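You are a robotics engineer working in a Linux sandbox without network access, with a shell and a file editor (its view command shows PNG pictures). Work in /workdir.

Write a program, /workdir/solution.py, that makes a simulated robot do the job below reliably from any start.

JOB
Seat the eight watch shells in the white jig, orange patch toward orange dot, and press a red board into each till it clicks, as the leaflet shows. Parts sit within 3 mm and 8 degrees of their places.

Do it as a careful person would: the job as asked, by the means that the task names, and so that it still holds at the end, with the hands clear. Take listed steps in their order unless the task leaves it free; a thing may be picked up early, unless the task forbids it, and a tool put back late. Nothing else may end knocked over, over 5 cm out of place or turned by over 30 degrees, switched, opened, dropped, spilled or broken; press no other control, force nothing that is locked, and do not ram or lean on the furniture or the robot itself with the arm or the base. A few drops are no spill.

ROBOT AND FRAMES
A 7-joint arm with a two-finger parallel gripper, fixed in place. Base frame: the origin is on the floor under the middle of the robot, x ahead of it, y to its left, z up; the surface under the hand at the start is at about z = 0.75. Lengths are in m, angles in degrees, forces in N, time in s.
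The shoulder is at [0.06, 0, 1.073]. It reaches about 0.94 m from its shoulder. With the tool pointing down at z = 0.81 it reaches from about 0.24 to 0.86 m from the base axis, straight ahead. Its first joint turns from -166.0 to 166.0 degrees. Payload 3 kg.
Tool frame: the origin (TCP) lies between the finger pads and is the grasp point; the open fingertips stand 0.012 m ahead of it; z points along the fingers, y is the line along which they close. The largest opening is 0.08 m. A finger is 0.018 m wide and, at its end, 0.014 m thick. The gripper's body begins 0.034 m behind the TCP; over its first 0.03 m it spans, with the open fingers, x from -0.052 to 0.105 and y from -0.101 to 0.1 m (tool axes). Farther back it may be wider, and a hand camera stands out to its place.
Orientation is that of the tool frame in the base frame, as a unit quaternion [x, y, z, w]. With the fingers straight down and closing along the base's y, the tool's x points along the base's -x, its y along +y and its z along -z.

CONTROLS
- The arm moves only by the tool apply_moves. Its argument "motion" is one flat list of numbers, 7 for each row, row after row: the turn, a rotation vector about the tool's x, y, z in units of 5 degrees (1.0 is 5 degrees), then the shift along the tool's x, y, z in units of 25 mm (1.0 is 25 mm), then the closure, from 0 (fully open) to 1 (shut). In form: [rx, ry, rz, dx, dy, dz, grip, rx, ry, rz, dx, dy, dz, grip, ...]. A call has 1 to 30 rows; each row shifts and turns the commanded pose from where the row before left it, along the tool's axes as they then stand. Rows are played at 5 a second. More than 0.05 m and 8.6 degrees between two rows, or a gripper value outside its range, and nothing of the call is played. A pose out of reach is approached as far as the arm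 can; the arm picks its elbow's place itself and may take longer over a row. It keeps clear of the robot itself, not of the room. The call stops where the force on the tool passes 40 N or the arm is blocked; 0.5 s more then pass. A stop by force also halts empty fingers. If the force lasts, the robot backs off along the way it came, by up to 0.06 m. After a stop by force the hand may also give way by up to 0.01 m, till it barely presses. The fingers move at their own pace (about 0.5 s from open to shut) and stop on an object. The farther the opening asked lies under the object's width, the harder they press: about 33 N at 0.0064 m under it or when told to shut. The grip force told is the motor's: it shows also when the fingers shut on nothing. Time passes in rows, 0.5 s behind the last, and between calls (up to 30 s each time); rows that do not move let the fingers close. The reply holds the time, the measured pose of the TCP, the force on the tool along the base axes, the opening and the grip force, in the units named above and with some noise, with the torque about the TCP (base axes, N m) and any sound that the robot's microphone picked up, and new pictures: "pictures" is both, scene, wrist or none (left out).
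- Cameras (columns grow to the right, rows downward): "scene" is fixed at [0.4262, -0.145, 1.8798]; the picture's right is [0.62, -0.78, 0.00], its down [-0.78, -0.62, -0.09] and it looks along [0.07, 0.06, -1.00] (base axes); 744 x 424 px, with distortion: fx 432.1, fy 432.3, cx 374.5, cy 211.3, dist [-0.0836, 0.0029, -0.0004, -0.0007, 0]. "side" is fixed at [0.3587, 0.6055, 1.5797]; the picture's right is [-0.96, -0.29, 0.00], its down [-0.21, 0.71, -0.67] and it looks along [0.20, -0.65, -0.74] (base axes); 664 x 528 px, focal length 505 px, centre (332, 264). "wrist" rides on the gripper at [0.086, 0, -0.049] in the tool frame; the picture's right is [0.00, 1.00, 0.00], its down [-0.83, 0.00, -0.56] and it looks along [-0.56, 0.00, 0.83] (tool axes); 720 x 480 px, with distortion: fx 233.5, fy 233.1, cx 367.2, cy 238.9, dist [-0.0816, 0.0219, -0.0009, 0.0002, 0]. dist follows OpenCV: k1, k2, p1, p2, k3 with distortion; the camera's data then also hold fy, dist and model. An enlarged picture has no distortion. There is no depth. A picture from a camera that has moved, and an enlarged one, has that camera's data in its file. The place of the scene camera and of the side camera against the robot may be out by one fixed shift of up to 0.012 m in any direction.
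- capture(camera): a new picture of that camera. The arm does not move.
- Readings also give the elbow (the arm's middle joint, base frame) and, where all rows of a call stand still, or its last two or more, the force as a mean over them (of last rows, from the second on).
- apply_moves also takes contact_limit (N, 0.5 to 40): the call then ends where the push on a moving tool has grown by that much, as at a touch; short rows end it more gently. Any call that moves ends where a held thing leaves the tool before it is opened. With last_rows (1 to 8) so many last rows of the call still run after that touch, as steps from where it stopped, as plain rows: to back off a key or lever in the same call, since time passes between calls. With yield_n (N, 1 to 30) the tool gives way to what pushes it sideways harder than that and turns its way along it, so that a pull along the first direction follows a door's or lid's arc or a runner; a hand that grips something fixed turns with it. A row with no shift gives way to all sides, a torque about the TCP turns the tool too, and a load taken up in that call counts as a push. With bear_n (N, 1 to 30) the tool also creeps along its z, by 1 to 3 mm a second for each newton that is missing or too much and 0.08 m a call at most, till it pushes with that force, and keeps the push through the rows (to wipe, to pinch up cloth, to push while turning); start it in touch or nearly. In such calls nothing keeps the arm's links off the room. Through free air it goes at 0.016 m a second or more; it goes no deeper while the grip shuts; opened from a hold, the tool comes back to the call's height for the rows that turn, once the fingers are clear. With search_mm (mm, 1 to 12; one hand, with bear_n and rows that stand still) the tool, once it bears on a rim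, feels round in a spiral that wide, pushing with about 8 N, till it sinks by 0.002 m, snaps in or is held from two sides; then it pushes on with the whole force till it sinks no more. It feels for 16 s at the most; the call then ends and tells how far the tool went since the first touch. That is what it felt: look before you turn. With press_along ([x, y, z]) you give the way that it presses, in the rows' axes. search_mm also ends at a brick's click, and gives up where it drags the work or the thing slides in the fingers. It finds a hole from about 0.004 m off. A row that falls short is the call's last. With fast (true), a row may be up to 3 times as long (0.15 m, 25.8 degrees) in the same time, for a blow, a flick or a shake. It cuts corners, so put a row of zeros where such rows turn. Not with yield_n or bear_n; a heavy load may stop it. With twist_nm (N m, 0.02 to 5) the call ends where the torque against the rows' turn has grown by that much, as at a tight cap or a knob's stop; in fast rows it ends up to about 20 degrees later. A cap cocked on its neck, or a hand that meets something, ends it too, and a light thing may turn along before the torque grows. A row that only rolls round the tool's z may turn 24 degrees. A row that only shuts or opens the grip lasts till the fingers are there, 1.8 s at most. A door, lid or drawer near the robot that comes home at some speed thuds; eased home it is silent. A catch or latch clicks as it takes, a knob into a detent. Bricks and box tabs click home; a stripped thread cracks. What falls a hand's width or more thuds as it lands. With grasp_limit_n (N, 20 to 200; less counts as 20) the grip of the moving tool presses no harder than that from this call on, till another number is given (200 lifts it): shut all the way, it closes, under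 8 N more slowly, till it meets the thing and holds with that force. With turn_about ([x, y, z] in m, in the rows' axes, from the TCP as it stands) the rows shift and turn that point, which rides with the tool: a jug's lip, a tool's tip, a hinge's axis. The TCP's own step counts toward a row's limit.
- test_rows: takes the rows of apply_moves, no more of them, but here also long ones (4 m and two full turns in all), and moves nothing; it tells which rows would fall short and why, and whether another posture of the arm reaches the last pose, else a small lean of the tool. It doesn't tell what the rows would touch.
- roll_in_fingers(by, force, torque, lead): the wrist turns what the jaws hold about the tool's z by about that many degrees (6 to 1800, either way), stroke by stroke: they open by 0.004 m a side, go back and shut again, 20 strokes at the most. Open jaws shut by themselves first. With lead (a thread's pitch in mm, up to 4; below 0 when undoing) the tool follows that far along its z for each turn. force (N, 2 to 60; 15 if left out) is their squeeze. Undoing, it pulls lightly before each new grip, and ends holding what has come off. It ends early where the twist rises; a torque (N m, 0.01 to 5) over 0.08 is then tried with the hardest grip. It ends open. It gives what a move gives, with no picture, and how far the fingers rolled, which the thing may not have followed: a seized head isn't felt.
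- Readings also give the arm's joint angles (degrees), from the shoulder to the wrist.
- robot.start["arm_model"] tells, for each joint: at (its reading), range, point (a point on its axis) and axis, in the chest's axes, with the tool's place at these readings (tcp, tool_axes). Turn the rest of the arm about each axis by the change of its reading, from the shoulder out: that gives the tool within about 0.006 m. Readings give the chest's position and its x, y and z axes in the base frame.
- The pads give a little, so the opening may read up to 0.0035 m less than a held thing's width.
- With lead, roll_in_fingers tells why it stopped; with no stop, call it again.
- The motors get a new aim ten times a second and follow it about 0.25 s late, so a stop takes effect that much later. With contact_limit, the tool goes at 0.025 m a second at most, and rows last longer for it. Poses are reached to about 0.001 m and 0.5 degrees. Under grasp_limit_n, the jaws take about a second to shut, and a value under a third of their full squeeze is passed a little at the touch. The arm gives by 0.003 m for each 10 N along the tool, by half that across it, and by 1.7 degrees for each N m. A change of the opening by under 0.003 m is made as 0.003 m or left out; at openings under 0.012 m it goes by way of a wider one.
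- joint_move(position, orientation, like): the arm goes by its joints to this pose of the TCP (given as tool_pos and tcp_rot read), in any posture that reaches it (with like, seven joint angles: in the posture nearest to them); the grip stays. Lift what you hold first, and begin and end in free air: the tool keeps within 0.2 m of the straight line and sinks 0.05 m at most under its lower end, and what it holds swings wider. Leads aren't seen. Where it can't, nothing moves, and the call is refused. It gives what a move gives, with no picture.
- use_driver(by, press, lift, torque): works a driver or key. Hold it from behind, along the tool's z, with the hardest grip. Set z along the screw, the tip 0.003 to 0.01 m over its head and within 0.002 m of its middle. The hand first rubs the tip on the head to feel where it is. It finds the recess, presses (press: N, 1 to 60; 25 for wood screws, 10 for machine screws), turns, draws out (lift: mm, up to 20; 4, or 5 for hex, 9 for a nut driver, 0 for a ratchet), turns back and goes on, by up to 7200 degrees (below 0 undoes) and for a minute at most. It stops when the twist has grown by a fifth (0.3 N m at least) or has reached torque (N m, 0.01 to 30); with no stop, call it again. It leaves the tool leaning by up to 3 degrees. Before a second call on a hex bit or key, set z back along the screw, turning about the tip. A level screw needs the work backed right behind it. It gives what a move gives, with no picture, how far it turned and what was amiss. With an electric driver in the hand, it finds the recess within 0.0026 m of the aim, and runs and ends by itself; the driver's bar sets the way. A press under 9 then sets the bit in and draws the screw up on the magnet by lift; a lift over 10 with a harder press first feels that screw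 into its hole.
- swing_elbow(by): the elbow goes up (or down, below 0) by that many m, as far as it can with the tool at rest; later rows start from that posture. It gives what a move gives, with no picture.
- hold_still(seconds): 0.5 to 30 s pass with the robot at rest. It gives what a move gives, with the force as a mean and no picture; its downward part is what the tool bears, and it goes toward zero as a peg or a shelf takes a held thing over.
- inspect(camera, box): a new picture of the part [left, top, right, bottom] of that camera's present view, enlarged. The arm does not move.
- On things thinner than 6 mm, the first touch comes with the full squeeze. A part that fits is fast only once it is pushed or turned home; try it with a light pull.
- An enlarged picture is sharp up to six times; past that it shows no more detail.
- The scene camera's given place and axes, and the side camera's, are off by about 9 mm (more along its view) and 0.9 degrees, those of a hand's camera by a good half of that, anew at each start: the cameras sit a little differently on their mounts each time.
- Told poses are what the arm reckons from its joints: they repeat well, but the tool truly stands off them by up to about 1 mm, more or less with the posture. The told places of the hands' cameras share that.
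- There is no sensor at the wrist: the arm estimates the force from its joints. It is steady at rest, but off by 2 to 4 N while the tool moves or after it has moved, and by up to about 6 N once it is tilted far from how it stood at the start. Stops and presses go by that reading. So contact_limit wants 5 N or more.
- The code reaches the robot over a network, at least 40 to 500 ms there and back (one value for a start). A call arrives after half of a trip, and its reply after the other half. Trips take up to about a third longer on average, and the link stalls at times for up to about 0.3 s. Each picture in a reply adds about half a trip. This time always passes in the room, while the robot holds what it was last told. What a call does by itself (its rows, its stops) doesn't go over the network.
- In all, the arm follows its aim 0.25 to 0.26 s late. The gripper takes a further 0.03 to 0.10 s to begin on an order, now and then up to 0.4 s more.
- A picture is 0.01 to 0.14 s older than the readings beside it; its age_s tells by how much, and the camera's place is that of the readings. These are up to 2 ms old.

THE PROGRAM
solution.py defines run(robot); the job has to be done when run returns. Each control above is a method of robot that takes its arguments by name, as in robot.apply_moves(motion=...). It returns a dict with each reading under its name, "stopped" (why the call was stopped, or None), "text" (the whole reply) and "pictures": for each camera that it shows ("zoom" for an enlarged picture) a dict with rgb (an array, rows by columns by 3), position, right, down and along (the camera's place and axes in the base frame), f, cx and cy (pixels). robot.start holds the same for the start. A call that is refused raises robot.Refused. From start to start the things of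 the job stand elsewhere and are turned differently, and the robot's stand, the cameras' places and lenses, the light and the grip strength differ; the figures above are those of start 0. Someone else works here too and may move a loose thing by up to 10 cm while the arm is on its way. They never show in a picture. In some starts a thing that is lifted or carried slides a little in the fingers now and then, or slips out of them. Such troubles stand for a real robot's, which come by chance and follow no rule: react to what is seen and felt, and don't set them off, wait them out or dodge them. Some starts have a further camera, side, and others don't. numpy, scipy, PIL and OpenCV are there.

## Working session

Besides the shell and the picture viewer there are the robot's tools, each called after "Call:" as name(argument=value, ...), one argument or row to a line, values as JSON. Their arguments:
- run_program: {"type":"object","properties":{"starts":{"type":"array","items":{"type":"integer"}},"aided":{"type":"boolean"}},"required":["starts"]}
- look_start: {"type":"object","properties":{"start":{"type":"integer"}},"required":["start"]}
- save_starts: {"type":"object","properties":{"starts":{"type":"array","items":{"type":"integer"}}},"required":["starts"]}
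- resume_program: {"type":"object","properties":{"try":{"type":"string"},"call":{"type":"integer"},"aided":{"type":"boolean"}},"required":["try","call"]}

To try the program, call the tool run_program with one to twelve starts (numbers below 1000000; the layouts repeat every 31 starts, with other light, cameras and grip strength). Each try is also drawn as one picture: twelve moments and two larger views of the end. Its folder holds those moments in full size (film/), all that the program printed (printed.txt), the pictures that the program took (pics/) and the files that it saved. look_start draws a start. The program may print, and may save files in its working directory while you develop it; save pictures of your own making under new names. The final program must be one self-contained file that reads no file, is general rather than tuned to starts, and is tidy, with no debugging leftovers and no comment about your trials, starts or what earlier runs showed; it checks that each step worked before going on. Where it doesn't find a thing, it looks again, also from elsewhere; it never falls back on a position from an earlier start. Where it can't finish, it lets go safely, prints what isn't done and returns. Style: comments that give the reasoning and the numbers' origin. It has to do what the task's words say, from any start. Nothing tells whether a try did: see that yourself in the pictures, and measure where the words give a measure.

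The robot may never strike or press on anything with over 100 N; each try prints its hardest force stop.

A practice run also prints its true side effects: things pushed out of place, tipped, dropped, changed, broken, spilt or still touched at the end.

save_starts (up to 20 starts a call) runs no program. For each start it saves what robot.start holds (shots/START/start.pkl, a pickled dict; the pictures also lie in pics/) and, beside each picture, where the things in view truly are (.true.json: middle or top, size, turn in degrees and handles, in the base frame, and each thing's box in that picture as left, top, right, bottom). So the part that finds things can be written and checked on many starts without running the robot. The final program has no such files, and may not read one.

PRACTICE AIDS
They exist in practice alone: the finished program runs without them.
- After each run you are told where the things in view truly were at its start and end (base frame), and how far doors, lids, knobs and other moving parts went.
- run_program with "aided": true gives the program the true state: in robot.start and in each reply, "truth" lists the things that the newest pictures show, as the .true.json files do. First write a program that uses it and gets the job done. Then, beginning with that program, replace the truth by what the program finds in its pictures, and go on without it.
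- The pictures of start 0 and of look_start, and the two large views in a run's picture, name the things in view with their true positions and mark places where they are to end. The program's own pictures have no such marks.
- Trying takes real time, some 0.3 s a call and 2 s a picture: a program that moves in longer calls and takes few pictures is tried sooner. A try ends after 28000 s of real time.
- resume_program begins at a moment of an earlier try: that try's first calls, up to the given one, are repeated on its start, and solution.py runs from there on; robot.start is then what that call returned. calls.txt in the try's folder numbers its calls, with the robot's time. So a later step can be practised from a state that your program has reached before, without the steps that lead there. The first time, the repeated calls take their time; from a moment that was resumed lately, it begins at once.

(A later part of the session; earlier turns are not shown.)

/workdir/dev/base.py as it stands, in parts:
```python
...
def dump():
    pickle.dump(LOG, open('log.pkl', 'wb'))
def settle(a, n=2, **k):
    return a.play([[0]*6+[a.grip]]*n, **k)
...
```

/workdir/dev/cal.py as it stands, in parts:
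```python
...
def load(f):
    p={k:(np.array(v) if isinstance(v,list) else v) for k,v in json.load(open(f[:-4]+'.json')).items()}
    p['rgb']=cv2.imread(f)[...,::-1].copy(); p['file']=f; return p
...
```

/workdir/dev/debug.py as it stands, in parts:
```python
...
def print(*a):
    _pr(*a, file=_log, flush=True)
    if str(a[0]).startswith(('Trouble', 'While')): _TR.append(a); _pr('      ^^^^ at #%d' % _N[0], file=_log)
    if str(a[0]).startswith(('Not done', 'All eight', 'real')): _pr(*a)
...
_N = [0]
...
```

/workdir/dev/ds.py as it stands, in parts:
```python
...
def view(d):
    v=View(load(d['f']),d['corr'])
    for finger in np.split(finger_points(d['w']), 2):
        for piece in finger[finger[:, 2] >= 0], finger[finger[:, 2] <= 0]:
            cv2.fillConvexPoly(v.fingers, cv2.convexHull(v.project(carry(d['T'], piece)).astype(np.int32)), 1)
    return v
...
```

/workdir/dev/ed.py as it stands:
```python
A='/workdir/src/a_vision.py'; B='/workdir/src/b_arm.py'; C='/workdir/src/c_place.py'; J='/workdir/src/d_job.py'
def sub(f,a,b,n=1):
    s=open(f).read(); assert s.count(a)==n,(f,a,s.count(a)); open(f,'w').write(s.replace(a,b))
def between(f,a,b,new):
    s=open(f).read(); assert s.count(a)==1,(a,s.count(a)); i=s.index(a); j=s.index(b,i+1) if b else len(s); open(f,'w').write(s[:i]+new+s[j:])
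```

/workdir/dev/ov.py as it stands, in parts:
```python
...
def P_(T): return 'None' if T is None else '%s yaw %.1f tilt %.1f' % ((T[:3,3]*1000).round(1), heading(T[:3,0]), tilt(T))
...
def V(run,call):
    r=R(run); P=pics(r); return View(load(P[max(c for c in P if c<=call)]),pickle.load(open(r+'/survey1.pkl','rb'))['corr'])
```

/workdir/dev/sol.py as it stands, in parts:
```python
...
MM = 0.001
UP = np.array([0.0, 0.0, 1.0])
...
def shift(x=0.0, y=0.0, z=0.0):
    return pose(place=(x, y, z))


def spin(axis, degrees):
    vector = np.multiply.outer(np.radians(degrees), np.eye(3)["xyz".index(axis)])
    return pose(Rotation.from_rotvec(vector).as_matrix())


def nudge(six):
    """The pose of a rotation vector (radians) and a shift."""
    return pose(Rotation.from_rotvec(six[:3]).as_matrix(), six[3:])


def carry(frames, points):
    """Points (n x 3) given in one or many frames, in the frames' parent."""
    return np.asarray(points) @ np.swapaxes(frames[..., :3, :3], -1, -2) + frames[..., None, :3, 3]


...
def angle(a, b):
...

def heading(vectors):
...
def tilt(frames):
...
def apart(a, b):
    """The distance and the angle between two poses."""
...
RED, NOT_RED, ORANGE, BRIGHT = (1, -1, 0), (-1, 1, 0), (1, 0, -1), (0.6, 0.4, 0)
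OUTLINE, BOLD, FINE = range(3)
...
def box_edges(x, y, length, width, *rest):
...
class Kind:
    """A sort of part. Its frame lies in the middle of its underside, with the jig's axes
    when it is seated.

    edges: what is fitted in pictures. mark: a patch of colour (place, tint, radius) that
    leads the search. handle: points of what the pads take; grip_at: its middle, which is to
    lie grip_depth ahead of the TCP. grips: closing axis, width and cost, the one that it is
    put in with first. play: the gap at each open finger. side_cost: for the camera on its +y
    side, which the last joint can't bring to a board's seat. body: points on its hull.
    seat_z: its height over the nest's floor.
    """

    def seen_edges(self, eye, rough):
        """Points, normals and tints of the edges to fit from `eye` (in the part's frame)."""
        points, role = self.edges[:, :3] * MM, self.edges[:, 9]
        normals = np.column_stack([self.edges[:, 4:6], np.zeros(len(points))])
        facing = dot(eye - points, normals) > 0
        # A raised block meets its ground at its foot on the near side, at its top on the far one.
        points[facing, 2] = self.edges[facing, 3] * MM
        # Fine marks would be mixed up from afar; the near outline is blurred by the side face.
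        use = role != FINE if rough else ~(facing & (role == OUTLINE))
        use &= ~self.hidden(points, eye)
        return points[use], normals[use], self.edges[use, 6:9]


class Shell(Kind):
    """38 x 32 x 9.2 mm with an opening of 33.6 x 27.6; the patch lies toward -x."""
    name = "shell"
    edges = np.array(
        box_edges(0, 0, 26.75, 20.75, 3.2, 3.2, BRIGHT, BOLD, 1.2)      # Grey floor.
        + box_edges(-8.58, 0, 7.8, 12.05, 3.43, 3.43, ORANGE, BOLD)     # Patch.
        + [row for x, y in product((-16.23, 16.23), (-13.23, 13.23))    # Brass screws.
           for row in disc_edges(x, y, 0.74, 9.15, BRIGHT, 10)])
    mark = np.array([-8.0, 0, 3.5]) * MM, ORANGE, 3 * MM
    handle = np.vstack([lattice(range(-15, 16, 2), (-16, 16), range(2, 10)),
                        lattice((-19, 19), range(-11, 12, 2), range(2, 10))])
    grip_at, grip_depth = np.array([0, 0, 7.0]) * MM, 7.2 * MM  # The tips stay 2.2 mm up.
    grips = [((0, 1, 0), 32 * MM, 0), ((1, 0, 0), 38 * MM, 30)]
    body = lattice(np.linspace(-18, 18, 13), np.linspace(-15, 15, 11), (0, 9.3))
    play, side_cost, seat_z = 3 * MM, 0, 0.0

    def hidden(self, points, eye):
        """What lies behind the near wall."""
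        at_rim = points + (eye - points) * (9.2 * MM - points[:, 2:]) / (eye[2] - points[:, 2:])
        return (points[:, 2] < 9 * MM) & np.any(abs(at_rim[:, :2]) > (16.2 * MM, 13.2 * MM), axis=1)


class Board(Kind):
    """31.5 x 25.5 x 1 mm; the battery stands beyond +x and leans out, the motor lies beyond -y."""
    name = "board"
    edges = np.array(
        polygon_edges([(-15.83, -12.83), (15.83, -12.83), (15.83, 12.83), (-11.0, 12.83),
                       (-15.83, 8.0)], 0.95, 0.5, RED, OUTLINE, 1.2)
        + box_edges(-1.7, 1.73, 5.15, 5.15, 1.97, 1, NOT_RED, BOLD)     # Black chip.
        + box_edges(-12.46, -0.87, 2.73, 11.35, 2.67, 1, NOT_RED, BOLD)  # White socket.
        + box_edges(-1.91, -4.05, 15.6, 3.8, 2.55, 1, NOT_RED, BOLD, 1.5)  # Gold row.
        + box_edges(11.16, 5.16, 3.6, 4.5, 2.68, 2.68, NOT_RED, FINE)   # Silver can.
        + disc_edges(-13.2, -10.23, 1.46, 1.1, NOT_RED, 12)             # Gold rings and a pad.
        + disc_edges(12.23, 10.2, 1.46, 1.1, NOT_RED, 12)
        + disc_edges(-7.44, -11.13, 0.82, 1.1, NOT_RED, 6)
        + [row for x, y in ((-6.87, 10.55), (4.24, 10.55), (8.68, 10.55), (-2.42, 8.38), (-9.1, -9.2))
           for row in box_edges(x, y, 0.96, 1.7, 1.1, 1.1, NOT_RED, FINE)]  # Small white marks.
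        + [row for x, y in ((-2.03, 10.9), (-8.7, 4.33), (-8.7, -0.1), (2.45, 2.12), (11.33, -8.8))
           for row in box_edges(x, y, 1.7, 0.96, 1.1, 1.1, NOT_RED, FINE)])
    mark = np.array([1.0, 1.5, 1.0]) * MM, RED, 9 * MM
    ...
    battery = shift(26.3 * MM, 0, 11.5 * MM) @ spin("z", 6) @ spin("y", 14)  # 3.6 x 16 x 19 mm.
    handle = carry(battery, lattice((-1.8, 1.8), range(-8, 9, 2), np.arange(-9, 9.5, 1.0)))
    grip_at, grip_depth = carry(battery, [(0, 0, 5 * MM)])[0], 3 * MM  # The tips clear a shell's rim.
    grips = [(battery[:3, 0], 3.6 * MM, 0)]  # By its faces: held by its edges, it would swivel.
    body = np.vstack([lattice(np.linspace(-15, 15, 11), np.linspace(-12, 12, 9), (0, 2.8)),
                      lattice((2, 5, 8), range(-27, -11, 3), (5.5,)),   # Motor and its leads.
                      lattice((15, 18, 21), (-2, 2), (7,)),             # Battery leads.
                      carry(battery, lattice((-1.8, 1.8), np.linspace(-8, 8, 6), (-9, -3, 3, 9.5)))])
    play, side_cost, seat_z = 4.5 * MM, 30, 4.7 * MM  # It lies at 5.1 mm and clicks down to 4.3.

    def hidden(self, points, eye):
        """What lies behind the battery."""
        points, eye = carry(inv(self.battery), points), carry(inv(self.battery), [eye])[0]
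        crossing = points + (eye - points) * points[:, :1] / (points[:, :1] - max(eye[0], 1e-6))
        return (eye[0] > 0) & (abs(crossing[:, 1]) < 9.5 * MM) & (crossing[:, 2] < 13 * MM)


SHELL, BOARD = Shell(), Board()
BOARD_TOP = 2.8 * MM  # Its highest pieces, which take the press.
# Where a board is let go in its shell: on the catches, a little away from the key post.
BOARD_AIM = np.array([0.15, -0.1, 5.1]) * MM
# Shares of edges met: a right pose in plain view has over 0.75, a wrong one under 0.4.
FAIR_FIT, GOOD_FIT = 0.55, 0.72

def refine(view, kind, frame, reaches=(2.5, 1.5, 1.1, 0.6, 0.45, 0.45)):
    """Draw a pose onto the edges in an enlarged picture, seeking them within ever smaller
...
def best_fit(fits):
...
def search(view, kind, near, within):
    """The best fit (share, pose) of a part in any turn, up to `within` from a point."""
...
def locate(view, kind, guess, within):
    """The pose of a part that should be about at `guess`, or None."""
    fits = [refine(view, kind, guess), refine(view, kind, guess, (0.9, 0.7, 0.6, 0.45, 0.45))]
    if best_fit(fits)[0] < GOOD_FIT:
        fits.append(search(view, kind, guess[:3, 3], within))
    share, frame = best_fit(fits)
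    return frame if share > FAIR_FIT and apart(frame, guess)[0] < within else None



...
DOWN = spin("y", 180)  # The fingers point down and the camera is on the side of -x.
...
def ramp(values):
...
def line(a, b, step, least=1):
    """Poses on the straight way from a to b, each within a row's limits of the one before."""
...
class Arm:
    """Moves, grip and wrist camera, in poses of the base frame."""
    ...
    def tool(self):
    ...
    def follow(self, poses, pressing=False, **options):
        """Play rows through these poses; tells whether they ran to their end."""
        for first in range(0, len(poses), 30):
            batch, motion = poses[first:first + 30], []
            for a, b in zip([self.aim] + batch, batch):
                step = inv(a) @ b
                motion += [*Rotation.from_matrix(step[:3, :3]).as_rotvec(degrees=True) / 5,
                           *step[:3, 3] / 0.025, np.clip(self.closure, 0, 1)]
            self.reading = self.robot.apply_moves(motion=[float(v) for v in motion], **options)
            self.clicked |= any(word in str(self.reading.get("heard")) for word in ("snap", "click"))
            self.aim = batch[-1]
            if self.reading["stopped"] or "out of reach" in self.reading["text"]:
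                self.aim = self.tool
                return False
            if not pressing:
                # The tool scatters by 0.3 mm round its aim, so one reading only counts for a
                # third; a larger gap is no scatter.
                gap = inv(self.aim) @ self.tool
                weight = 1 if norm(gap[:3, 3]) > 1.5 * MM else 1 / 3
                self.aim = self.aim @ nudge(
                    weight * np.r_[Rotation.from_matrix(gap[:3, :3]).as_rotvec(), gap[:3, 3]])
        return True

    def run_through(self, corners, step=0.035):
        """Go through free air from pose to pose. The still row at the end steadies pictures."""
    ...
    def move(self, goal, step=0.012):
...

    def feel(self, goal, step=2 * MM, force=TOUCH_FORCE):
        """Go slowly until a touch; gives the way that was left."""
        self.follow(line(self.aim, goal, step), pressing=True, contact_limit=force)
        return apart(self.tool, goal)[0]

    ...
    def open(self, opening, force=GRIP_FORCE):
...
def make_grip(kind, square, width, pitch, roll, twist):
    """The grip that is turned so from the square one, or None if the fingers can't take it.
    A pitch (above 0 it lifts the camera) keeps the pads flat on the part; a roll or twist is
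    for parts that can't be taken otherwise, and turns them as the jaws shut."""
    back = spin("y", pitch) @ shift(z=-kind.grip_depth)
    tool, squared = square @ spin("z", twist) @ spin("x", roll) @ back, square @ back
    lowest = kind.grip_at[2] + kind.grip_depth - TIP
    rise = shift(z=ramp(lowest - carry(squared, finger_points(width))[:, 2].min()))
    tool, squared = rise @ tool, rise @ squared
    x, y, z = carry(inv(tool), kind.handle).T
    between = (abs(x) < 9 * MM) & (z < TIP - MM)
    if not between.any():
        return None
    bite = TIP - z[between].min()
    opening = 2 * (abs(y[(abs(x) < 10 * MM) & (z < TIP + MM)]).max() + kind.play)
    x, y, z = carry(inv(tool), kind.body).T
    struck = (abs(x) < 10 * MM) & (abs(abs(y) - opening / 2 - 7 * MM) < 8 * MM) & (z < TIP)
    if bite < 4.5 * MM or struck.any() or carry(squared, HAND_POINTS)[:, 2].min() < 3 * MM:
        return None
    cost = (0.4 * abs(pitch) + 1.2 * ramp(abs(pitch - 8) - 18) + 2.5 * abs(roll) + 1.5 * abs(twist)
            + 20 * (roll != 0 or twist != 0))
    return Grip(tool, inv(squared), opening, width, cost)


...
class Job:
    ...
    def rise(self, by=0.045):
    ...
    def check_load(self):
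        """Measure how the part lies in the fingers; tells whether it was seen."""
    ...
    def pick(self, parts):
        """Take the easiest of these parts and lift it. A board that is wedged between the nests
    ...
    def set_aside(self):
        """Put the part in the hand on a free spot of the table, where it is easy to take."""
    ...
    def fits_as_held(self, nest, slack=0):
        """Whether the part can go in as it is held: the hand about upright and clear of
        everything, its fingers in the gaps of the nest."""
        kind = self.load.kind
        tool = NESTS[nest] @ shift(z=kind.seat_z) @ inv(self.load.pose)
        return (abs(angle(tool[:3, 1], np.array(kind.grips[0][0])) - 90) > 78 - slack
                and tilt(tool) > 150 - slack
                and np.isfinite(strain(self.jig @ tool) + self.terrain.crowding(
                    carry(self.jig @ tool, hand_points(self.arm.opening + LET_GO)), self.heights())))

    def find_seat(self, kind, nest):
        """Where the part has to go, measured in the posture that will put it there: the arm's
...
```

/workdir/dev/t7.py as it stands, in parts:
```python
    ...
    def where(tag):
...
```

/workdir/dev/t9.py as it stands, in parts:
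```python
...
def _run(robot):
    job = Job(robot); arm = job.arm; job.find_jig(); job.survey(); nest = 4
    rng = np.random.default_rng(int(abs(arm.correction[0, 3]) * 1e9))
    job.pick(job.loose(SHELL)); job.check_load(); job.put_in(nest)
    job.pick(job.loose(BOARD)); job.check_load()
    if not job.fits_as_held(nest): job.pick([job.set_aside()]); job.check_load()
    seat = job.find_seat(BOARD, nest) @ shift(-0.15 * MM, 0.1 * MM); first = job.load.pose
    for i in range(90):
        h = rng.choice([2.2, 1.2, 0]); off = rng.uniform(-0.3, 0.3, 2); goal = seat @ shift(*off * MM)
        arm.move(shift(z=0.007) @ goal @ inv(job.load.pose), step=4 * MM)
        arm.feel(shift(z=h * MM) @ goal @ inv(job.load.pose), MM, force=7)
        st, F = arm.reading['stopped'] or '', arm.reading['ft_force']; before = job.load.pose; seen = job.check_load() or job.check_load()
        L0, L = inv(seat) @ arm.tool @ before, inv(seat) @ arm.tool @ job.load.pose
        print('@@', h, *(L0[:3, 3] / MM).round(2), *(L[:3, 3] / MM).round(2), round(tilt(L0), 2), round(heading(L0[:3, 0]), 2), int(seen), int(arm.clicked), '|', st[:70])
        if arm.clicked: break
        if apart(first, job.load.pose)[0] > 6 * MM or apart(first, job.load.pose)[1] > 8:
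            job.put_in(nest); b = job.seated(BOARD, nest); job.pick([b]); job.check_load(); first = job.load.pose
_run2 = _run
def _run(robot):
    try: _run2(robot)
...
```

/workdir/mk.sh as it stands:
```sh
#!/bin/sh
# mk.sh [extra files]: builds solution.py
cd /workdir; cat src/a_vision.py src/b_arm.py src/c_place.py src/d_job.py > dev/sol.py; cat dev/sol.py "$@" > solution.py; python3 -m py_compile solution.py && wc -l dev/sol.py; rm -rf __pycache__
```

View /tmp/m.png

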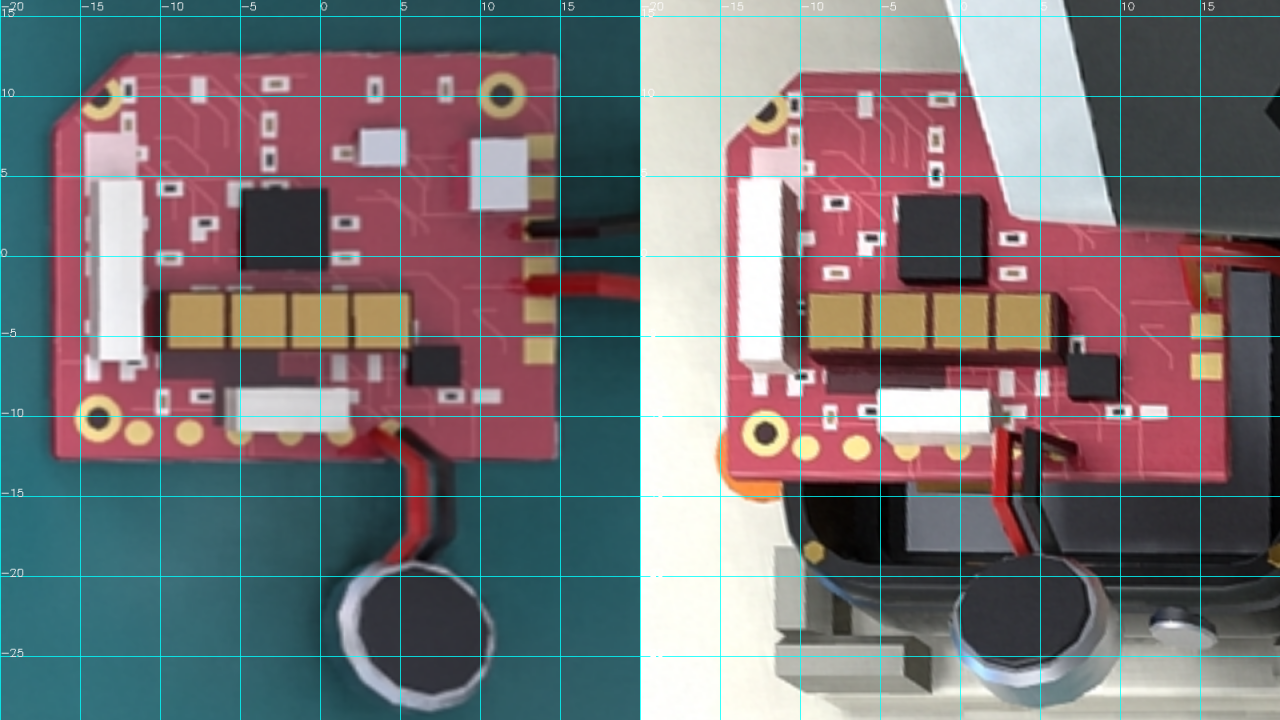

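```bash
cd /workdir/dev && cp sol.py sol_old.py && python3 - <<'E'
from ed import *
sub(A,'''        use &= ~self.hidden(points, eye)
''','''        use &= ~self.hidden(points, normals, eye)
''')
sub(A,'''    def hidden(self, points, eye):
        """What lies behind the near wall."""''','''    def hidden(self, points, normals, eye):
        """What lies behind the near wall."""''')
sub(A,'''    name = "board"
    edges''','''    name = "board"
    pieces = np.array([(-1.7, 1.73, 5.15, 5.15, 1.97),      # x, y, length, width, top: black chip,
                       (-12.46, -0.87, 2.73, 11.35, 2.67),  # long socket,
                       (-1.91, -4.05, 15.6, 3.8, 2.55),     # gold row,
                       (-1.7, -9.65, 7.0, 2.7, 2.6),        # short socket,
                       (7.66, -6.85, 3.0, 2.45, 1.6),       # small chip,
                       (5.2, -23.0, 8.0, 8.0, 5.2)])        # motor.
    edges''')
between(A,'''        + box_edges(-1.7, 1.73,''','''        + box_edges(11.16''','''        + [row for piece in pieces[:-1] for row in box_edges(*piece, 1, NOT_RED, BOLD, 1.1)]
''')
between(A,'''    def hidden(self, points, eye):
        """What lies behind the battery."""''','''SHELL, BOARD = Shell()''','''    def hidden(self, points, normals, eye):
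        """Edges with no red to be seen beside them, for a piece or the battery in the way."""
        beside = points + np.where(self.edges[:, 9:] == OUTLINE, -0.4, 0.4) * MM * normals
        heights = np.array([1, 1.5, 1.9, 2.5, 3.8, 5])[:, None, None] * MM
        rays = (beside + (eye - beside) * (heights - beside[:, 2:]) / (eye[2] - beside[:, 2:])) / MM
        covered = np.any(abs(rays[0, :, :2]) > (15.8, 12.8), axis=1)
        for x, y, length, width, top in self.pieces:
            covered |= np.all(abs(rays - (x, y, 0)) < (length / 2, width / 2, top), axis=2).any(axis=0)
        points, eye = carry(inv(self.battery), points), carry(inv(self.battery), [eye])[0]
        crossing = points + (eye - points) * points[:, :1] / (points[:, :1] - max(eye[0], 1e-6))
        return covered | ((eye[0] > 0) & (abs(crossing[:, 1]) < 9.5 * MM) & (crossing[:, 2] < 13 * MM))


''')
E
cd .. && sed -n '/^class Board/,/^BOARD_TOP/p' src/a_vision.py | head -16; ./mk.sh && cat > dev/dv.py <<'E'
import sys; sys.path.insert(0,'/workdir/dev')
from ds import *
import sol_old as O
D=pickle.load(open('/workdir/dev/ds.pkl','rb'))
out=[];res={}
for d in D:
    v=view(d); r=[]
    for M in (O,A):
        r.append(best_fit([M.refine(v,M.BOARD,d['g']),M.refine(v,M.BOARD,d['g'],(.9,.7,.6,.45,.45))]))
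    wrong=[max(M.refine(v,M.BOARD,d['g']@W)[0] for W in (spin('z',180),shift(.008,0),shift(0,.007),spin('z',90))) for M in (O,A)]
    e=(inv(r[1][1])@v.pose)[:3,3]
    out.append([90-angle(e,UP),d['s'],r[0][0],r[1][0],*wrong,apart(r[0][1],r[1][1])[0]*1000])
    if r[1][0]>.7:
        s,T,q=A.refine2(v,BOARD,r[1][1],(.45,))
        for p,n,c,m in zip(q['points']*1000,q['normals'],q['clear'],q['miss']):
            for i,(x,y,l,w,t) in enumerate(BOARD.pieces):
                if abs(p[0]-x)<l/2+.01 and abs(p[1]-y)<w/2+.01:
                    res.setdefault((i,tuple(n[:2].round().astype(int).tolist()),bool(p[2]>1.01)),[]).append(m/q['per_mm'] if c else np.nan)
o=np.array(out)
for lo,hi in ((0,27),(27,34),(34,42),(42,55),(55,90)):
    m=(o[:,0]>=lo)&(o[:,0]<hi)&(o[:,2]>.42); print(lo,hi,m.sum(),'old',np.percentile(o[m,2],[0,20,50]).round(2),'new',np.percentile(o[m,3],[0,20,50]).round(2),'wrong',np.percentile(o[m,4],[90,100]).round(2),np.percentile(o[m,5],[90,100]).round(2),'diff',np.percentile(o[m,6],[50,100]).round(2))
if len(sys.argv)>1:
  for k in sorted(res): a=np.array(res[k]); print(k,len(a),'clear %.2f med %.2f met %.2f'%(np.isfinite(a).mean(),np.nanmedian(a),(abs(a)<.12).mean()))
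E
python3 dev/dv.py 1
```

```text
class Board(Kind):
    """31.5 x 25.5 x 1 mm; the battery stands beyond +x and leans out, the motor lies beyond -y."""
    name = "board"
    pieces = np.array([(-1.7, 1.73, 5.15, 5.15, 1.97),      # x, y, length, width, top: black chip,
                       (-12.46, -0.87, 2.73, 11.35, 2.67),  # long socket,
                       (-1.91, -4.05, 15.6, 3.8, 2.55),     # gold row,
                       (-1.7, -9.65, 7.0, 2.7, 2.6),        # short socket,
                       (7.66, -6.85, 3.0, 2.45, 1.6),       # small chip,
                       (5.2, -23.0, 8.0, 8.0, 5.2)])        # motor.
    edges = np.array(
        polygon_edges([(-15.83, -12.83), (15.83, -12.83), (15.83, 12.83), (-11.0, 12.83),
                       (-15.83, 8.0)], 0.95, 0.5, RED, OUTLINE, 1.2)
        + [row for piece in pieces[:-1] for row in box_edges(*piece, 1, NOT_RED, BOLD, 1.1)]
        + box_edges(11.16, 5.16, 3.6, 4.5, 2.68, 2.68, NOT_RED, FINE)   # Silver can.
        + disc_edges(-13.2, -10.23, 1.46, 1.1, NOT_RED, 12)             # Gold rings and a pad.
        + disc_edges(12.23, 10.2, 1.46, 1.1, NOT_RED, 12)
1470 dev/sol.py
0 27 13 old [0.53 0.54 0.6 ] new [0.61 0.64 0.69] wrong [0.28 0.34] [0.28 0.29] diff [0.17 0.59]
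27 34 47 old [0.43 0.57 0.62] new [0.6  0.64 0.69] wrong [0.3  0.31] [0.29 0.3 ] diff [0.15 2.03]
34 42 36 old [0.5  0.64 0.73] new [0.56 0.68 0.74] wrong [0.28 0.3 ] [0.27 0.29] diff [0.16 0.61]
42 55 47 old [0.54 0.81 0.84] new [0.59 0.78 0.84] wrong [0.3  0.32] [0.3  0.33] diff [0.1  0.51]
55 90 15 old [0.74 0.83 0.86] new [0.71 0.78 0.83] wrong [0.28 0.29] [0.25 0.26] diff [0.07 0.28]
(0, (-1, 0), True) 460 clear 0.99 med 0.01 met 0.85
(0, (0, -1), False) 104 clear 0.98 med -0.09 met 0.62
(0, (0, -1), True) 12 clear 1.00 med 0.04 met 1.00
(0, (0, 1), False) 16 clear 0.88 med 0.19 met 0.38
(0, (0, 1), True) 444 clear 1.00 med -0.02 met 0.87
(0, (1, 0), False) 411 clear 0.99 med -0.09 met 0.72
(0, (1, 0), True) 20 clear 1.00 med -0.00 met 1.00
(1, (-1, 0), True) 780 clear 0.99 med -0.01 met 0.96
(1, (0, -1), False) 222 clear 0.56 med 0.03 met 0.44
(1, (0, -1), True) 8 clear 1.00 med -0.01 met 0.88
(1, (0, 1), False) 6 clear 0.00 med nan met 0.00
(1, (0, 1), True) 224 clear 0.96 med 0.00 met 0.79
(1, (1, 0), False) 924 clear 0.89 med -0.05 met 0.51
(2, (-1, 0), True) 136 clear 0.34 med -0.06 met 0.26
(2, (0, -1), False) 1428 clear 0.46 med -0.06 met 0.33
(2, (0, -1), True) 50 clear 0.62 med -0.06 met 0.36
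(2, (0, 1), False) 51 clear 0.98 med -0.04 met 0.49
(2, (0, 1), True) 1142 clear 0.87 med -0.02 met 0.71
(2, (1, 0), False) 249 clear 0.43 med -0.03 met 0.40
(2, (1, 0), True) 21 clear 0.67 med 0.03 met 0.62
(3, (-1, 0), True) 230 clear 0.95 med 0.06 met 0.68
(3, (0, -1), False) 666 clear 0.68 med -0.02 met 0.49
(3, (0, -1), True) 18 clear 1.00 med -0.02 met 1.00
(3, (0, 1), False) 18 clear 0.28 med -0.08 met 0.11
(3, (0, 1), True) 492 clear 0.91 med 0.07 met 0.63
(3, (1, 0), False) 216 clear 0.25 med -0.24 met 0.06
(3, (1, 0), True) 14 clear 0.64 med 0.03 met 0.64
(4, (-1, 0), False) 14 clear 1.00 med 0.05 met 0.36
(4, (-1, 0), True) 131 clear 0.99 med 0.05 met 0.94
(4, (0, -1), False) 222 clear 1.00 med -0.04 met 0.73
(4, (0, -1), True) 8 clear 0.75 med 0.22 met 0.25
(4, (0, 1), False) 8 clear 0.88 med -0.07 met 0.88
(4, (0, 1), True) 222 clear 0.66 med 0.19 met 0.14
(4, (1, 0), False) 216 clear 1.00 med -0.01 met 0.96
(4, (1, 0), True) 14 clear 1.00 med 0.14 met 0.36/workdir/dev/dv.py:23: RuntimeWarning: All-NaN slice encountered
  for k in sorted(res): a=np.array(res[k]); print(k,len(a),'clear %.2f med %.2f met %.2f'%(np.isfinite(a).mean(),np.nanmedian(a),(abs(a)<.12).mean()))
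```

```bash
cd /workdir/dev && python3 - <<'E'
from ed import *
sub(A,'(-1.7, -9.65, 7.0, 2.7, 2.6),        #','(-1.8, -9.6, 6.95, 2.75, 2.6),       #')
sub(A,'(7.66, -6.85, 3.0, 2.45, 1.6),       #','(7.64, -6.7, 3.05, 2.68, 1.6),       #')
sub(A,'''has over 0.75, a wrong one under 0.4.
FAIR_FIT, GOOD_FIT = 0.55, 0.72''','''has over 0.7, a wrong one under 0.35.
FAIR_FIT, GOOD_FIT = 0.5, 0.7''')
sub(A,'''    if best_fit(fits)[0] < GOOD_FIT:
        fits.append(search(view, kind, guess[:3, 3], within))
''','''    for rise in (0, -4, 4, -8, 8):  # A search counts on the height, which a slide changes.
        if best_fit(fits)[0] < (FAIR_FIT if rise else GOOD_FIT):
            fits.append(search(view, kind, guess[:3, 3] + rise * MM * UP, within))
''')
E
cd .. && ./mk.sh && python3 dev/dv.py && cat > dev/dv2.py <<'E'
import sys; sys.path.insert(0,'/workdir/dev')
from ds import *
import sol_old as O
D=pickle.load(open('/workdir/dev/ds.pkl','rb')); rng=np.random.default_rng(1)
if sys.argv[1]=='a':
  for d in D:
    if d['s']<.5:
        v=view(d); f=locate(v,BOARD,d['g'],.015); print(d['run'],d['n'],P_(f if f is None else inv(d['g'])@f))
  ok=[]
  for d in D[::2]:
    v=view(d); s,T=refine(v,BOARD,d['g'],(.9,.7,.6,.45,.45))
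    if s<.55: continue
    g=shift(*rng.normal(0,.0035,3))@T@nudge(np.r_[rng.normal(0,.05,3),0,0,0]); r=[]
    for M in (O,A):
        f=M.locate(v,M.BOARD,g,.015); r.append(-1 if f is None else apart(f,T)[0]*1000)
    ok.append(r)
  ok=np.array(ok); print(len(ok),'none',(ok<0).sum(0),'>0.5',(ok>.5).sum(0),'>1',(ok>1).sum(0),ok.max(0))
else:
  out=[]
  for s in (0,1,2,3,8,12,13,14,15,36):
    run='27.%d'%s; k=0
    for l in open(R(run)+'/log.txt'):
        if 'look_at board' in l and 'None' not in l:
            k+=1
            if k>11: break
            n=int(re.search(r'#(\d+)',l)[1]); near=np.array(l.split('[')[1].split(']')[0].split(),float); v=V(run,n)
            a,b=O.search(v,O.BOARD,near,.025),search(v,BOARD,near,.025); out.append([a[0],b[0],apart(a[1],b[1])[0]*1000])
            if min(out[-1][:2])<.6 or out[-1][2]>1.5: print(run,n,np.round(out[-1],2))
  print(len(out),np.percentile(out,[0,10,50,90],axis=0).round(2))
E
(python3 dev/dv2.py a > /tmp/a.txt 2>&1 &  python3 dev/dv2.py b > /tmp/b.txt 2>&1; wait); cat /tmp/a.txt /tmp/b.txt
```

```text
1471 dev/sol.py
0 27 13 old [0.53 0.54 0.6 ] new [0.61 0.65 0.71] wrong [0.28 0.34] [0.27 0.31] diff [0.09 0.44]
27 34 45 old [0.43 0.57 0.62] new [0.62 0.66 0.72] wrong [0.3  0.31] [0.29 0.32] diff [0.13 1.98]
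34 42 38 old [0.5  0.62 0.73] new [0.58 0.68 0.75] wrong [0.28 0.3 ] [0.28 0.31] diff [0.15 0.65]
42 55 47 old [0.54 0.81 0.84] new [0.59 0.79 0.84] wrong [0.3  0.32] [0.31 0.32] diff [0.07 0.36]
55 90 15 old [0.74 0.83 0.86] new [0.69 0.77 0.83] wrong [0.28 0.29] [0.26 0.27] diff [0.11 0.16]
27.13 476 None
27.39 194 [-1.   0.5 -4.1] yaw -0.3 tilt 1.6
30.15 101 None
30.15 138 None
30.15 262 None
30.15 271 [ 0.7 -3.7  3.1] yaw 2.5 tilt 13.8
30.15 106 [ 0.3 -2.9  2.3] yaw 2.1 tilt 13.8
30.15 233 [ 0.9 -3.3  2.4] yaw 2.0 tilt 13.8
30.15 129 None
30.15 299 None
30.9 235 [ 2.3 -3.1  7.1] yaw 1.7 tilt 6.1
30.9 234 [ 2.3 -3.1  7.1] yaw 1.5 tilt 6.0
30.9 238 [ 2.  -3.1  6.9] yaw 1.3 tilt 5.9
30.4 101 [ 0.5 -0.3 -0.5] yaw -0.3 tilt 0.9
79 none [20  0] >0.5 [2 2] >1 [2 0] [2.57500447 0.76607457]
110 [[0.68 0.66 0.  ]
 [0.81 0.76 0.02]
 [0.86 0.82 0.1 ]
 [0.89 0.86 0.28]]
```

```bash
cd /workdir && cat > dev/t10.py <<'E'
def _run(robot):
    arm = Arm(robot); rng = np.random.default_rng(0); out = []
    T = shift(0.62, 0.1, 0.88) @ DOWN @ spin('y', 12) @ spin('x', 14)
    arm.move(T, 0.03)
    def go(tag, *ps, **k):
        arm.follow([shift(*np.array(p) * MM) @ T for p in ps], pressing=True, **k)
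        out.append((tag, np.array(ps[-1], float), (arm.tool - T)[:3, 3] / MM, arm.reading['joint angles']))
    for r in range(3):
        go('up', (0, 0, 12))
        for z in range(10, -1, -1): go('down', (0, 0, z * 1.0))
    for r in range(3):
        go('up', (0, 0, 12))
        for z in range(10, -1, -2): go('down2', (0, 0, z * 1.0))
    for r in range(24):
        go('away', rng.normal(0, 3, 3)); go('back', (0, 0, 0)); 
        if r < 4: go('still', (0, 0, 0), (0, 0, 0), (0, 0, 0))
    for r in range(10):
        go('up', (0, 0, 7)); go('feel', *[(0, 0, z) for z in range(6, -1, -1)], contact_limit=7)
    for y in np.arange(0, 4, 0.25): go('y', (0, y, 0))
    _pk.dump(out, open('o.pkl', 'wb'))
E
./mk.sh dev/debug.py dev/t10.py
```

```text
1471 dev/sol.py
```

Call:
run_program(
  starts=[1],
  aided=true,
)

```text
start 1: the program ran to its end; ended at 150 s after 146 calls; force stops 0; side effects: none; picture: runs/031_start1/film.png
truly, at the start (base frame, m): bare watch shell middle [0.542, 0.483, 0.759], turned -106.0 degrees; bare watch shell middle [0.512, 0.415, 0.759], turned -113.0 degrees; bare watch shell middle [0.593, 0.46, 0.759], turned 56.0 degrees; bare watch shell middle [0.563, 0.392, 0.759], turned -116.0 degrees; bare watch shell middle [0.644, 0.438, 0.759], turned -125.0 degrees; bare watch shell middle [0.614, 0.37, 0.759], turned 70.0 degrees; bare watch shell middle [0.695, 0.415, 0.759], turned -115.0 degrees; bare watch shell middle [0.666, 0.347, 0.759], turned -104.0 degrees; red watch board middle [0.472, -0.222, 0.761], turned 15.0 degrees; red watch board middle [0.84, -0.28, 0.761], turned 73.0 degrees; red watch board middle [0.484, -0.009, 0.761], turned -16.0 degrees; red watch board middle [0.636, -0.15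, 0.762], turned 78.0 degrees; red watch board middle [0.75, -0.065, 0.761], turned 47.0 degrees; red watch board middle [0.506, -0.103, 0.766], turned -162.0 degrees; red watch board middle [0.743, -0.387, 0.762], turned -15.0 degrees; red watch board middle [0.529, -0.344, 0.77], turned -132.0 degrees
truly, at the end (base frame, m): bare watch shell middle [0.542, 0.483, 0.759], turned -106.0 degrees; bare watch shell middle [0.512, 0.415, 0.759], turned -113.0 degrees; bare watch shell middle [0.593, 0.46, 0.759], turned 56.0 degrees; bare watch shell middle [0.563, 0.392, 0.759], turned -116.0 degrees; bare watch shell middle [0.644, 0.438, 0.759], turned -125.0 degrees; bare watch shell middle [0.614, 0.37, 0.759], turned 70.0 degrees; bare watch shell middle [0.695, 0.415, 0.759], turned -115.0 degrees; bare watch shell middle [0.666, 0.347, 0.759], turned -104.0 degrees; red watch board middle [0.472, -0.222, 0.761], turned 15.0 degrees; red watch board middle [0.84, -0.28, 0.761], turned 73.0 degrees; red watch board middle [0.484, -0.009, 0.761], turned -16.0 degrees; red watch board middle [0.636, -0.15, 0.762], turned 78.0 degrees; red watch board middle [0.75, -0.065, 0.761], turned 47.0 degrees; red watch board middle [0.506, -0.103, 0.766], turned -162.0 degrees; red watch board middle [0.743, -0.387, 0.762], turned -15.0 degrees; red watch board middle [0.529, -0.344, 0.77], turned -132.0 degrees
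real 65 cpu 0 troubles 0
```

```bash
cd /workdir && python3 - <<'E'
import pickle,numpy as np
np.set_printoptions(suppress=True,precision=1,linewidth=220,floatmode='fixed')
o=pickle.load(open('runs/031_start1/o.pkl','rb'))
E=np.array([m-c for t,c,m,j in o]); mu=E.mean(0); print(mu,E.std(0).round(2))
for tag in ('down','down2','away','back','still','feel','y'):
    print(tag); print(np.array([m-c-mu for t,c,m,j in o if t==tag]).T)
print(np.array([c for t,c,m,j in o if t=='away']).T)
E
```

```text
[-0.2 -0.7  2.3] [0.3 0.8 1.6]
down
[[ 0.2  0.2  0.1  0.2  0.2 -0.0 -0.0 -0.0  0.2  0.1  0.3 -0.0 -0.1 -0.3  0.6  0.6  0.5  0.5  0.6  0.5  0.6  0.6  0.6  0.4  0.4  0.3  0.2  0.1  0.3  0.4  0.3  0.4  0.4]
 [ 0.4  0.4  0.4  0.4  0.2  0.3  0.3  0.4  0.4  0.3  0.4  0.4  0.4  0.4 -0.1  0.1  0.1  0.1 -0.1  0.1  0.0 -0.1  0.1  0.0 -0.2  0.1  0.1  0.0  0.1  0.1 -0.1 -0.2 -0.1]
 [-2.2 -2.2 -2.3 -2.2 -2.2 -2.1 -1.0 -1.8 -1.9 -1.7 -1.8 -1.7 -1.8 -1.6 -1.6 -1.7 -1.6 -0.6 -0.7 -0.4 -0.9 -0.7 -0.9 -0.9 -0.9 -0.9 -0.9 -0.9 -1.1 -0.4  0.1 -0.4 -0.6]]
down2
[[ 0.1  0.1 -0.0 -0.0  0.2  0.1 -0.1  0.1 -0.0  0.1 -0.0 -0.1  0.1  0.4  0.4  0.3  0.2  0.3]
 [ 0.0 -0.1  0.0  0.0 -0.1  0.0  0.0  0.1  0.0  0.0  0.0  0.0  0.6  0.7  0.9  1.0  0.9  0.6]
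 [-0.4 -0.5 -0.4 -0.8 -0.8 -0.7 -0.2 -0.5 -0.4 -0.4 -0.3 -0.3 -0.9 -1.1  0.0 -0.1  0.0 -0.8]]
away
[[-0.5  0.3 -0.1 -0.3  0.2 -0.2  0.0  0.2 -0.1  0.1  0.0 -0.0  0.3  0.4  0.4  0.0  0.3 -0.3  0.1  0.1 -0.2  0.3 -0.3 -0.1]
 [ 0.4  0.4  0.5  0.7  0.7  0.8  0.9  0.8  0.2  1.0  1.0  0.5  0.6  0.4  0.6  0.8  0.5  0.5  0.8  0.5  0.8  1.0  1.0  0.4]
 [-0.8 -0.2 -0.7 -0.7 -0.4 -0.6 -0.3 -0.6 -0.2 -0.2 -0.5  0.1 -0.7 -0.4 -0.7 -0.7 -1.1 -0.9 -0.6 -0.2 -0.9 -0.7 -0.6 -0.6]]
back
[[ 0.1  0.2  0.2 -0.2 -0.5 -0.5 -0.2 -0.1 -0.1 -0.0  0.2  0.1 -0.1 -0.1 -0.3 -0.3 -0.2  0.1 -0.1  0.1  0.1  0.2 -0.0 -0.5]
 [ 0.3  0.7  0.6  0.1  0.3  0.4  0.7  0.5  0.6  0.7  0.2  0.3  0.5  0.3  0.2  0.7  0.6  0.6  0.2  0.6  0.3 -0.1  0.1  0.5]
 [-0.4 -0.5 -0.7 -0.3 -0.5 -0.5 -0.8 -1.0 -0.9 -0.7 -0.6 -0.4 -0.7 -0.2 -0.2 -0.8  0.1 -0.4 -0.5  0.1 -0.5 -0.5 -0.3 -0.2]]
still
[[ 0.1  0.2  0.1 -0.1]
 [ 0.1  0.7  0.6  0.6]
 [-0.4 -0.5 -0.4 -0.5]]
feel
[[-0.2 -0.2 -0.2 -0.3 -0.4 -0.4 -0.5 -0.4 -0.5 -0.4]
 [ 0.2 -0.2 -0.3 -0.4 -0.7 -0.5 -0.7 -1.1 -1.3 -1.2]
 [ 0.2  0.4  0.1  1.2  1.0  1.4  1.9  2.1  3.0  3.3]]
y
[[-0.3 -0.3 -0.3 -0.3 -0.0 -0.0 -0.0 -0.0 -0.0 -0.4 -0.3 -0.3 -0.3 -0.3 -0.0 -0.0]
 [-1.2 -1.4 -1.7 -1.9 -1.5 -1.7 -2.0 -2.2 -2.5 -1.2 -1.6 -1.8 -2.1 -2.3 -2.2 -2.6]
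 [ 3.4  3.4  3.4  3.4  3.5  3.5  3.5  3.5  3.5  3.3  3.4  3.3  3.3  3.3  3.9  3.8]]
[[ 0.4  0.3  3.9 -3.8 -7.0 -2.2  1.2  4.1  2.7 -2.8 -3.0  1.6 -2.0  4.5  4.0 -0.9  5.4 -3.6 -3.9  2.1 -1.3 -1.5  4.8 -6.6]
 [-0.4 -1.6  2.8 -1.9 -0.7 -1.6  3.1 -2.0  0.3 -1.4 -0.6  0.6 -0.4 -3.8  2.3  4.4  3.9 -0.0  1.2 -3.6 -3.5  1.0  4.0  0.2]
 [ 1.9  1.1 -2.1  0.1 -3.7 -0.9 -0.4  1.1 -2.2  0.7 -0.5  1.1  2.4  4.5  0.8  5.9  1.1  2.0  1.3 -2.0  5.2 -0.8  1.9  2.1]]
```

```bash
cd /workdir/dev && python3 - <<'E'
from ed import *
sub(B,'''    def feel(self, goal,''','''    def settle(self, goal):
        """Come down to a pose, again and again until the scatter sideways happens to be small.
        On the further way straight down the tool then stays within about 0.2 mm of its line."""
        for _ in range(8):
            self.run_through([shift(z=2.5 * MM) @ goal, goal], 4 * MM)
            if norm((self.tool - goal)[:2, 3]) < 0.3 * MM:
                break

    def feel(self, goal,''')
sub(B,'''so one reading only counts for a
                # third; a larger gap is no scatter.''','''so one reading only counts for a
                # half; a larger gap is no scatter.''')
sub(B,"else 1 / 3","else 1 / 2")
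sub(A,"BOARD_AIM = np.array([0.15, -0.1, 5.1]) * MM","BOARD_AIM = np.array([0, 0, 5.1]) * MM")
sub(C,'''    cost = (0.4 * abs(pitch) + 1.2 * ramp(abs(pitch - 8) - 18) + 2.5 * abs(roll) + 1.5 * abs(twist)
            + 20 * (roll != 0 or twist != 0))''','''    cost = (0.4 * abs(pitch - kind.pitch) + 1.2 * ramp(pitch - 26) + 2.5 * ramp(-pitch)
            + 2.5 * abs(roll) + 1.5 * abs(twist) + 20 * (roll != 0 or twist != 0))''')
sub(A,"play, side_cost, seat_z = 3 * MM, 0, 0.0","play, pitch, side_cost, seat_z = 3 * MM, 0, 0, 0.0")
sub(A,"play, side_cost, seat_z = 4.5 * MM, 30, 4.7 * MM  # It lies at 5.1 mm and clicks down to 4.3.","play, pitch, side_cost = 4.5 * MM, 12, 30\n    seat_z = 4.7 * MM  # It lies at 5.1 mm and clicks down to 4.3.")
sub(A,'''play: the gap at each open finger. side_cost: for the camera on its +y
    side, which the last joint can't bring to a board's seat. body: points on its hull.
    seat_z: its height over the nest's floor.''','''play: the gap at each open finger. pitch: the hand's, for the best view
    of it. side_cost: for the camera on its +y side, which the last joint can't bring to a
    board's seat. body: points on its hull. seat_z: its height over the nest's floor.''')
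sub(J,'''        """Whether the part can go in as it is held: the hand about upright and clear of
        everything, its fingers in the gaps of the nest."""''','''        """Whether the part can go in as it is held: the hand about upright and clear of
        everything, its fingers in the gaps of the nest, its camera high enough to see in."""''')
sub(J,'''                and tilt(tool) > 150 - slack
''','''                and tilt(tool) > 150 - slack and angle(tool[:3, 0], UP) < 98 + slack
''')
E
cd .. && python3 - <<'E'
s=open('dev/t9.py').read()
a=s.index("    seat = job.find_seat"); b=s.index("_run2 = _run")
s=s[:a]+'''    first = job.load.pose
    for i in range(100):
        if i % 5 == 0: seat = job.find_seat(BOARD, nest); arm.move(shift(z=0.013) @ seat @ inv(job.load.pose)); job.check_load()
        n = _N[0]; goal = seat @ inv(job.load.pose)
        arm.settle(shift(z=0.007) @ goal); H = inv(seat) @ arm.tool @ job.load.pose; n = _N[0] - n
        arm.feel(goal, MM, force=7)
        st, F = arm.reading['stopped'] or '', arm.reading['ft_force']; before = job.load.pose; seen = job.check_load()
        L0, L = inv(seat) @ arm.tool @ before, inv(seat) @ arm.tool @ job.load.pose
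        print('@@', 0, *(L0[:3, 3] / MM).round(2), *(L[:3, 3] / MM).round(2), round(tilt(L0), 2), round(heading(L0[:3, 0]), 2), int(seen), int(arm.clicked), *(H[:3, 3] / MM).round(2), n, '|', st[:70])
        if arm.clicked: break
        if apart(first, job.load.pose)[0] > 5 * MM or apart(first, job.load.pose)[1] > 8:
            job.rise(0.03); job.pick([job.set_aside()]); job.check_load(); first = job.load.pose; seat = job.find_seat(BOARD, nest); arm.move(shift(z=0.013) @ seat @ inv(job.load.pose))
'''+s[b:]
open('dev/t9.py','w').write(s)
E
./mk.sh dev/debug.py dev/t9.py
```

```text
1480 dev/sol.py
```

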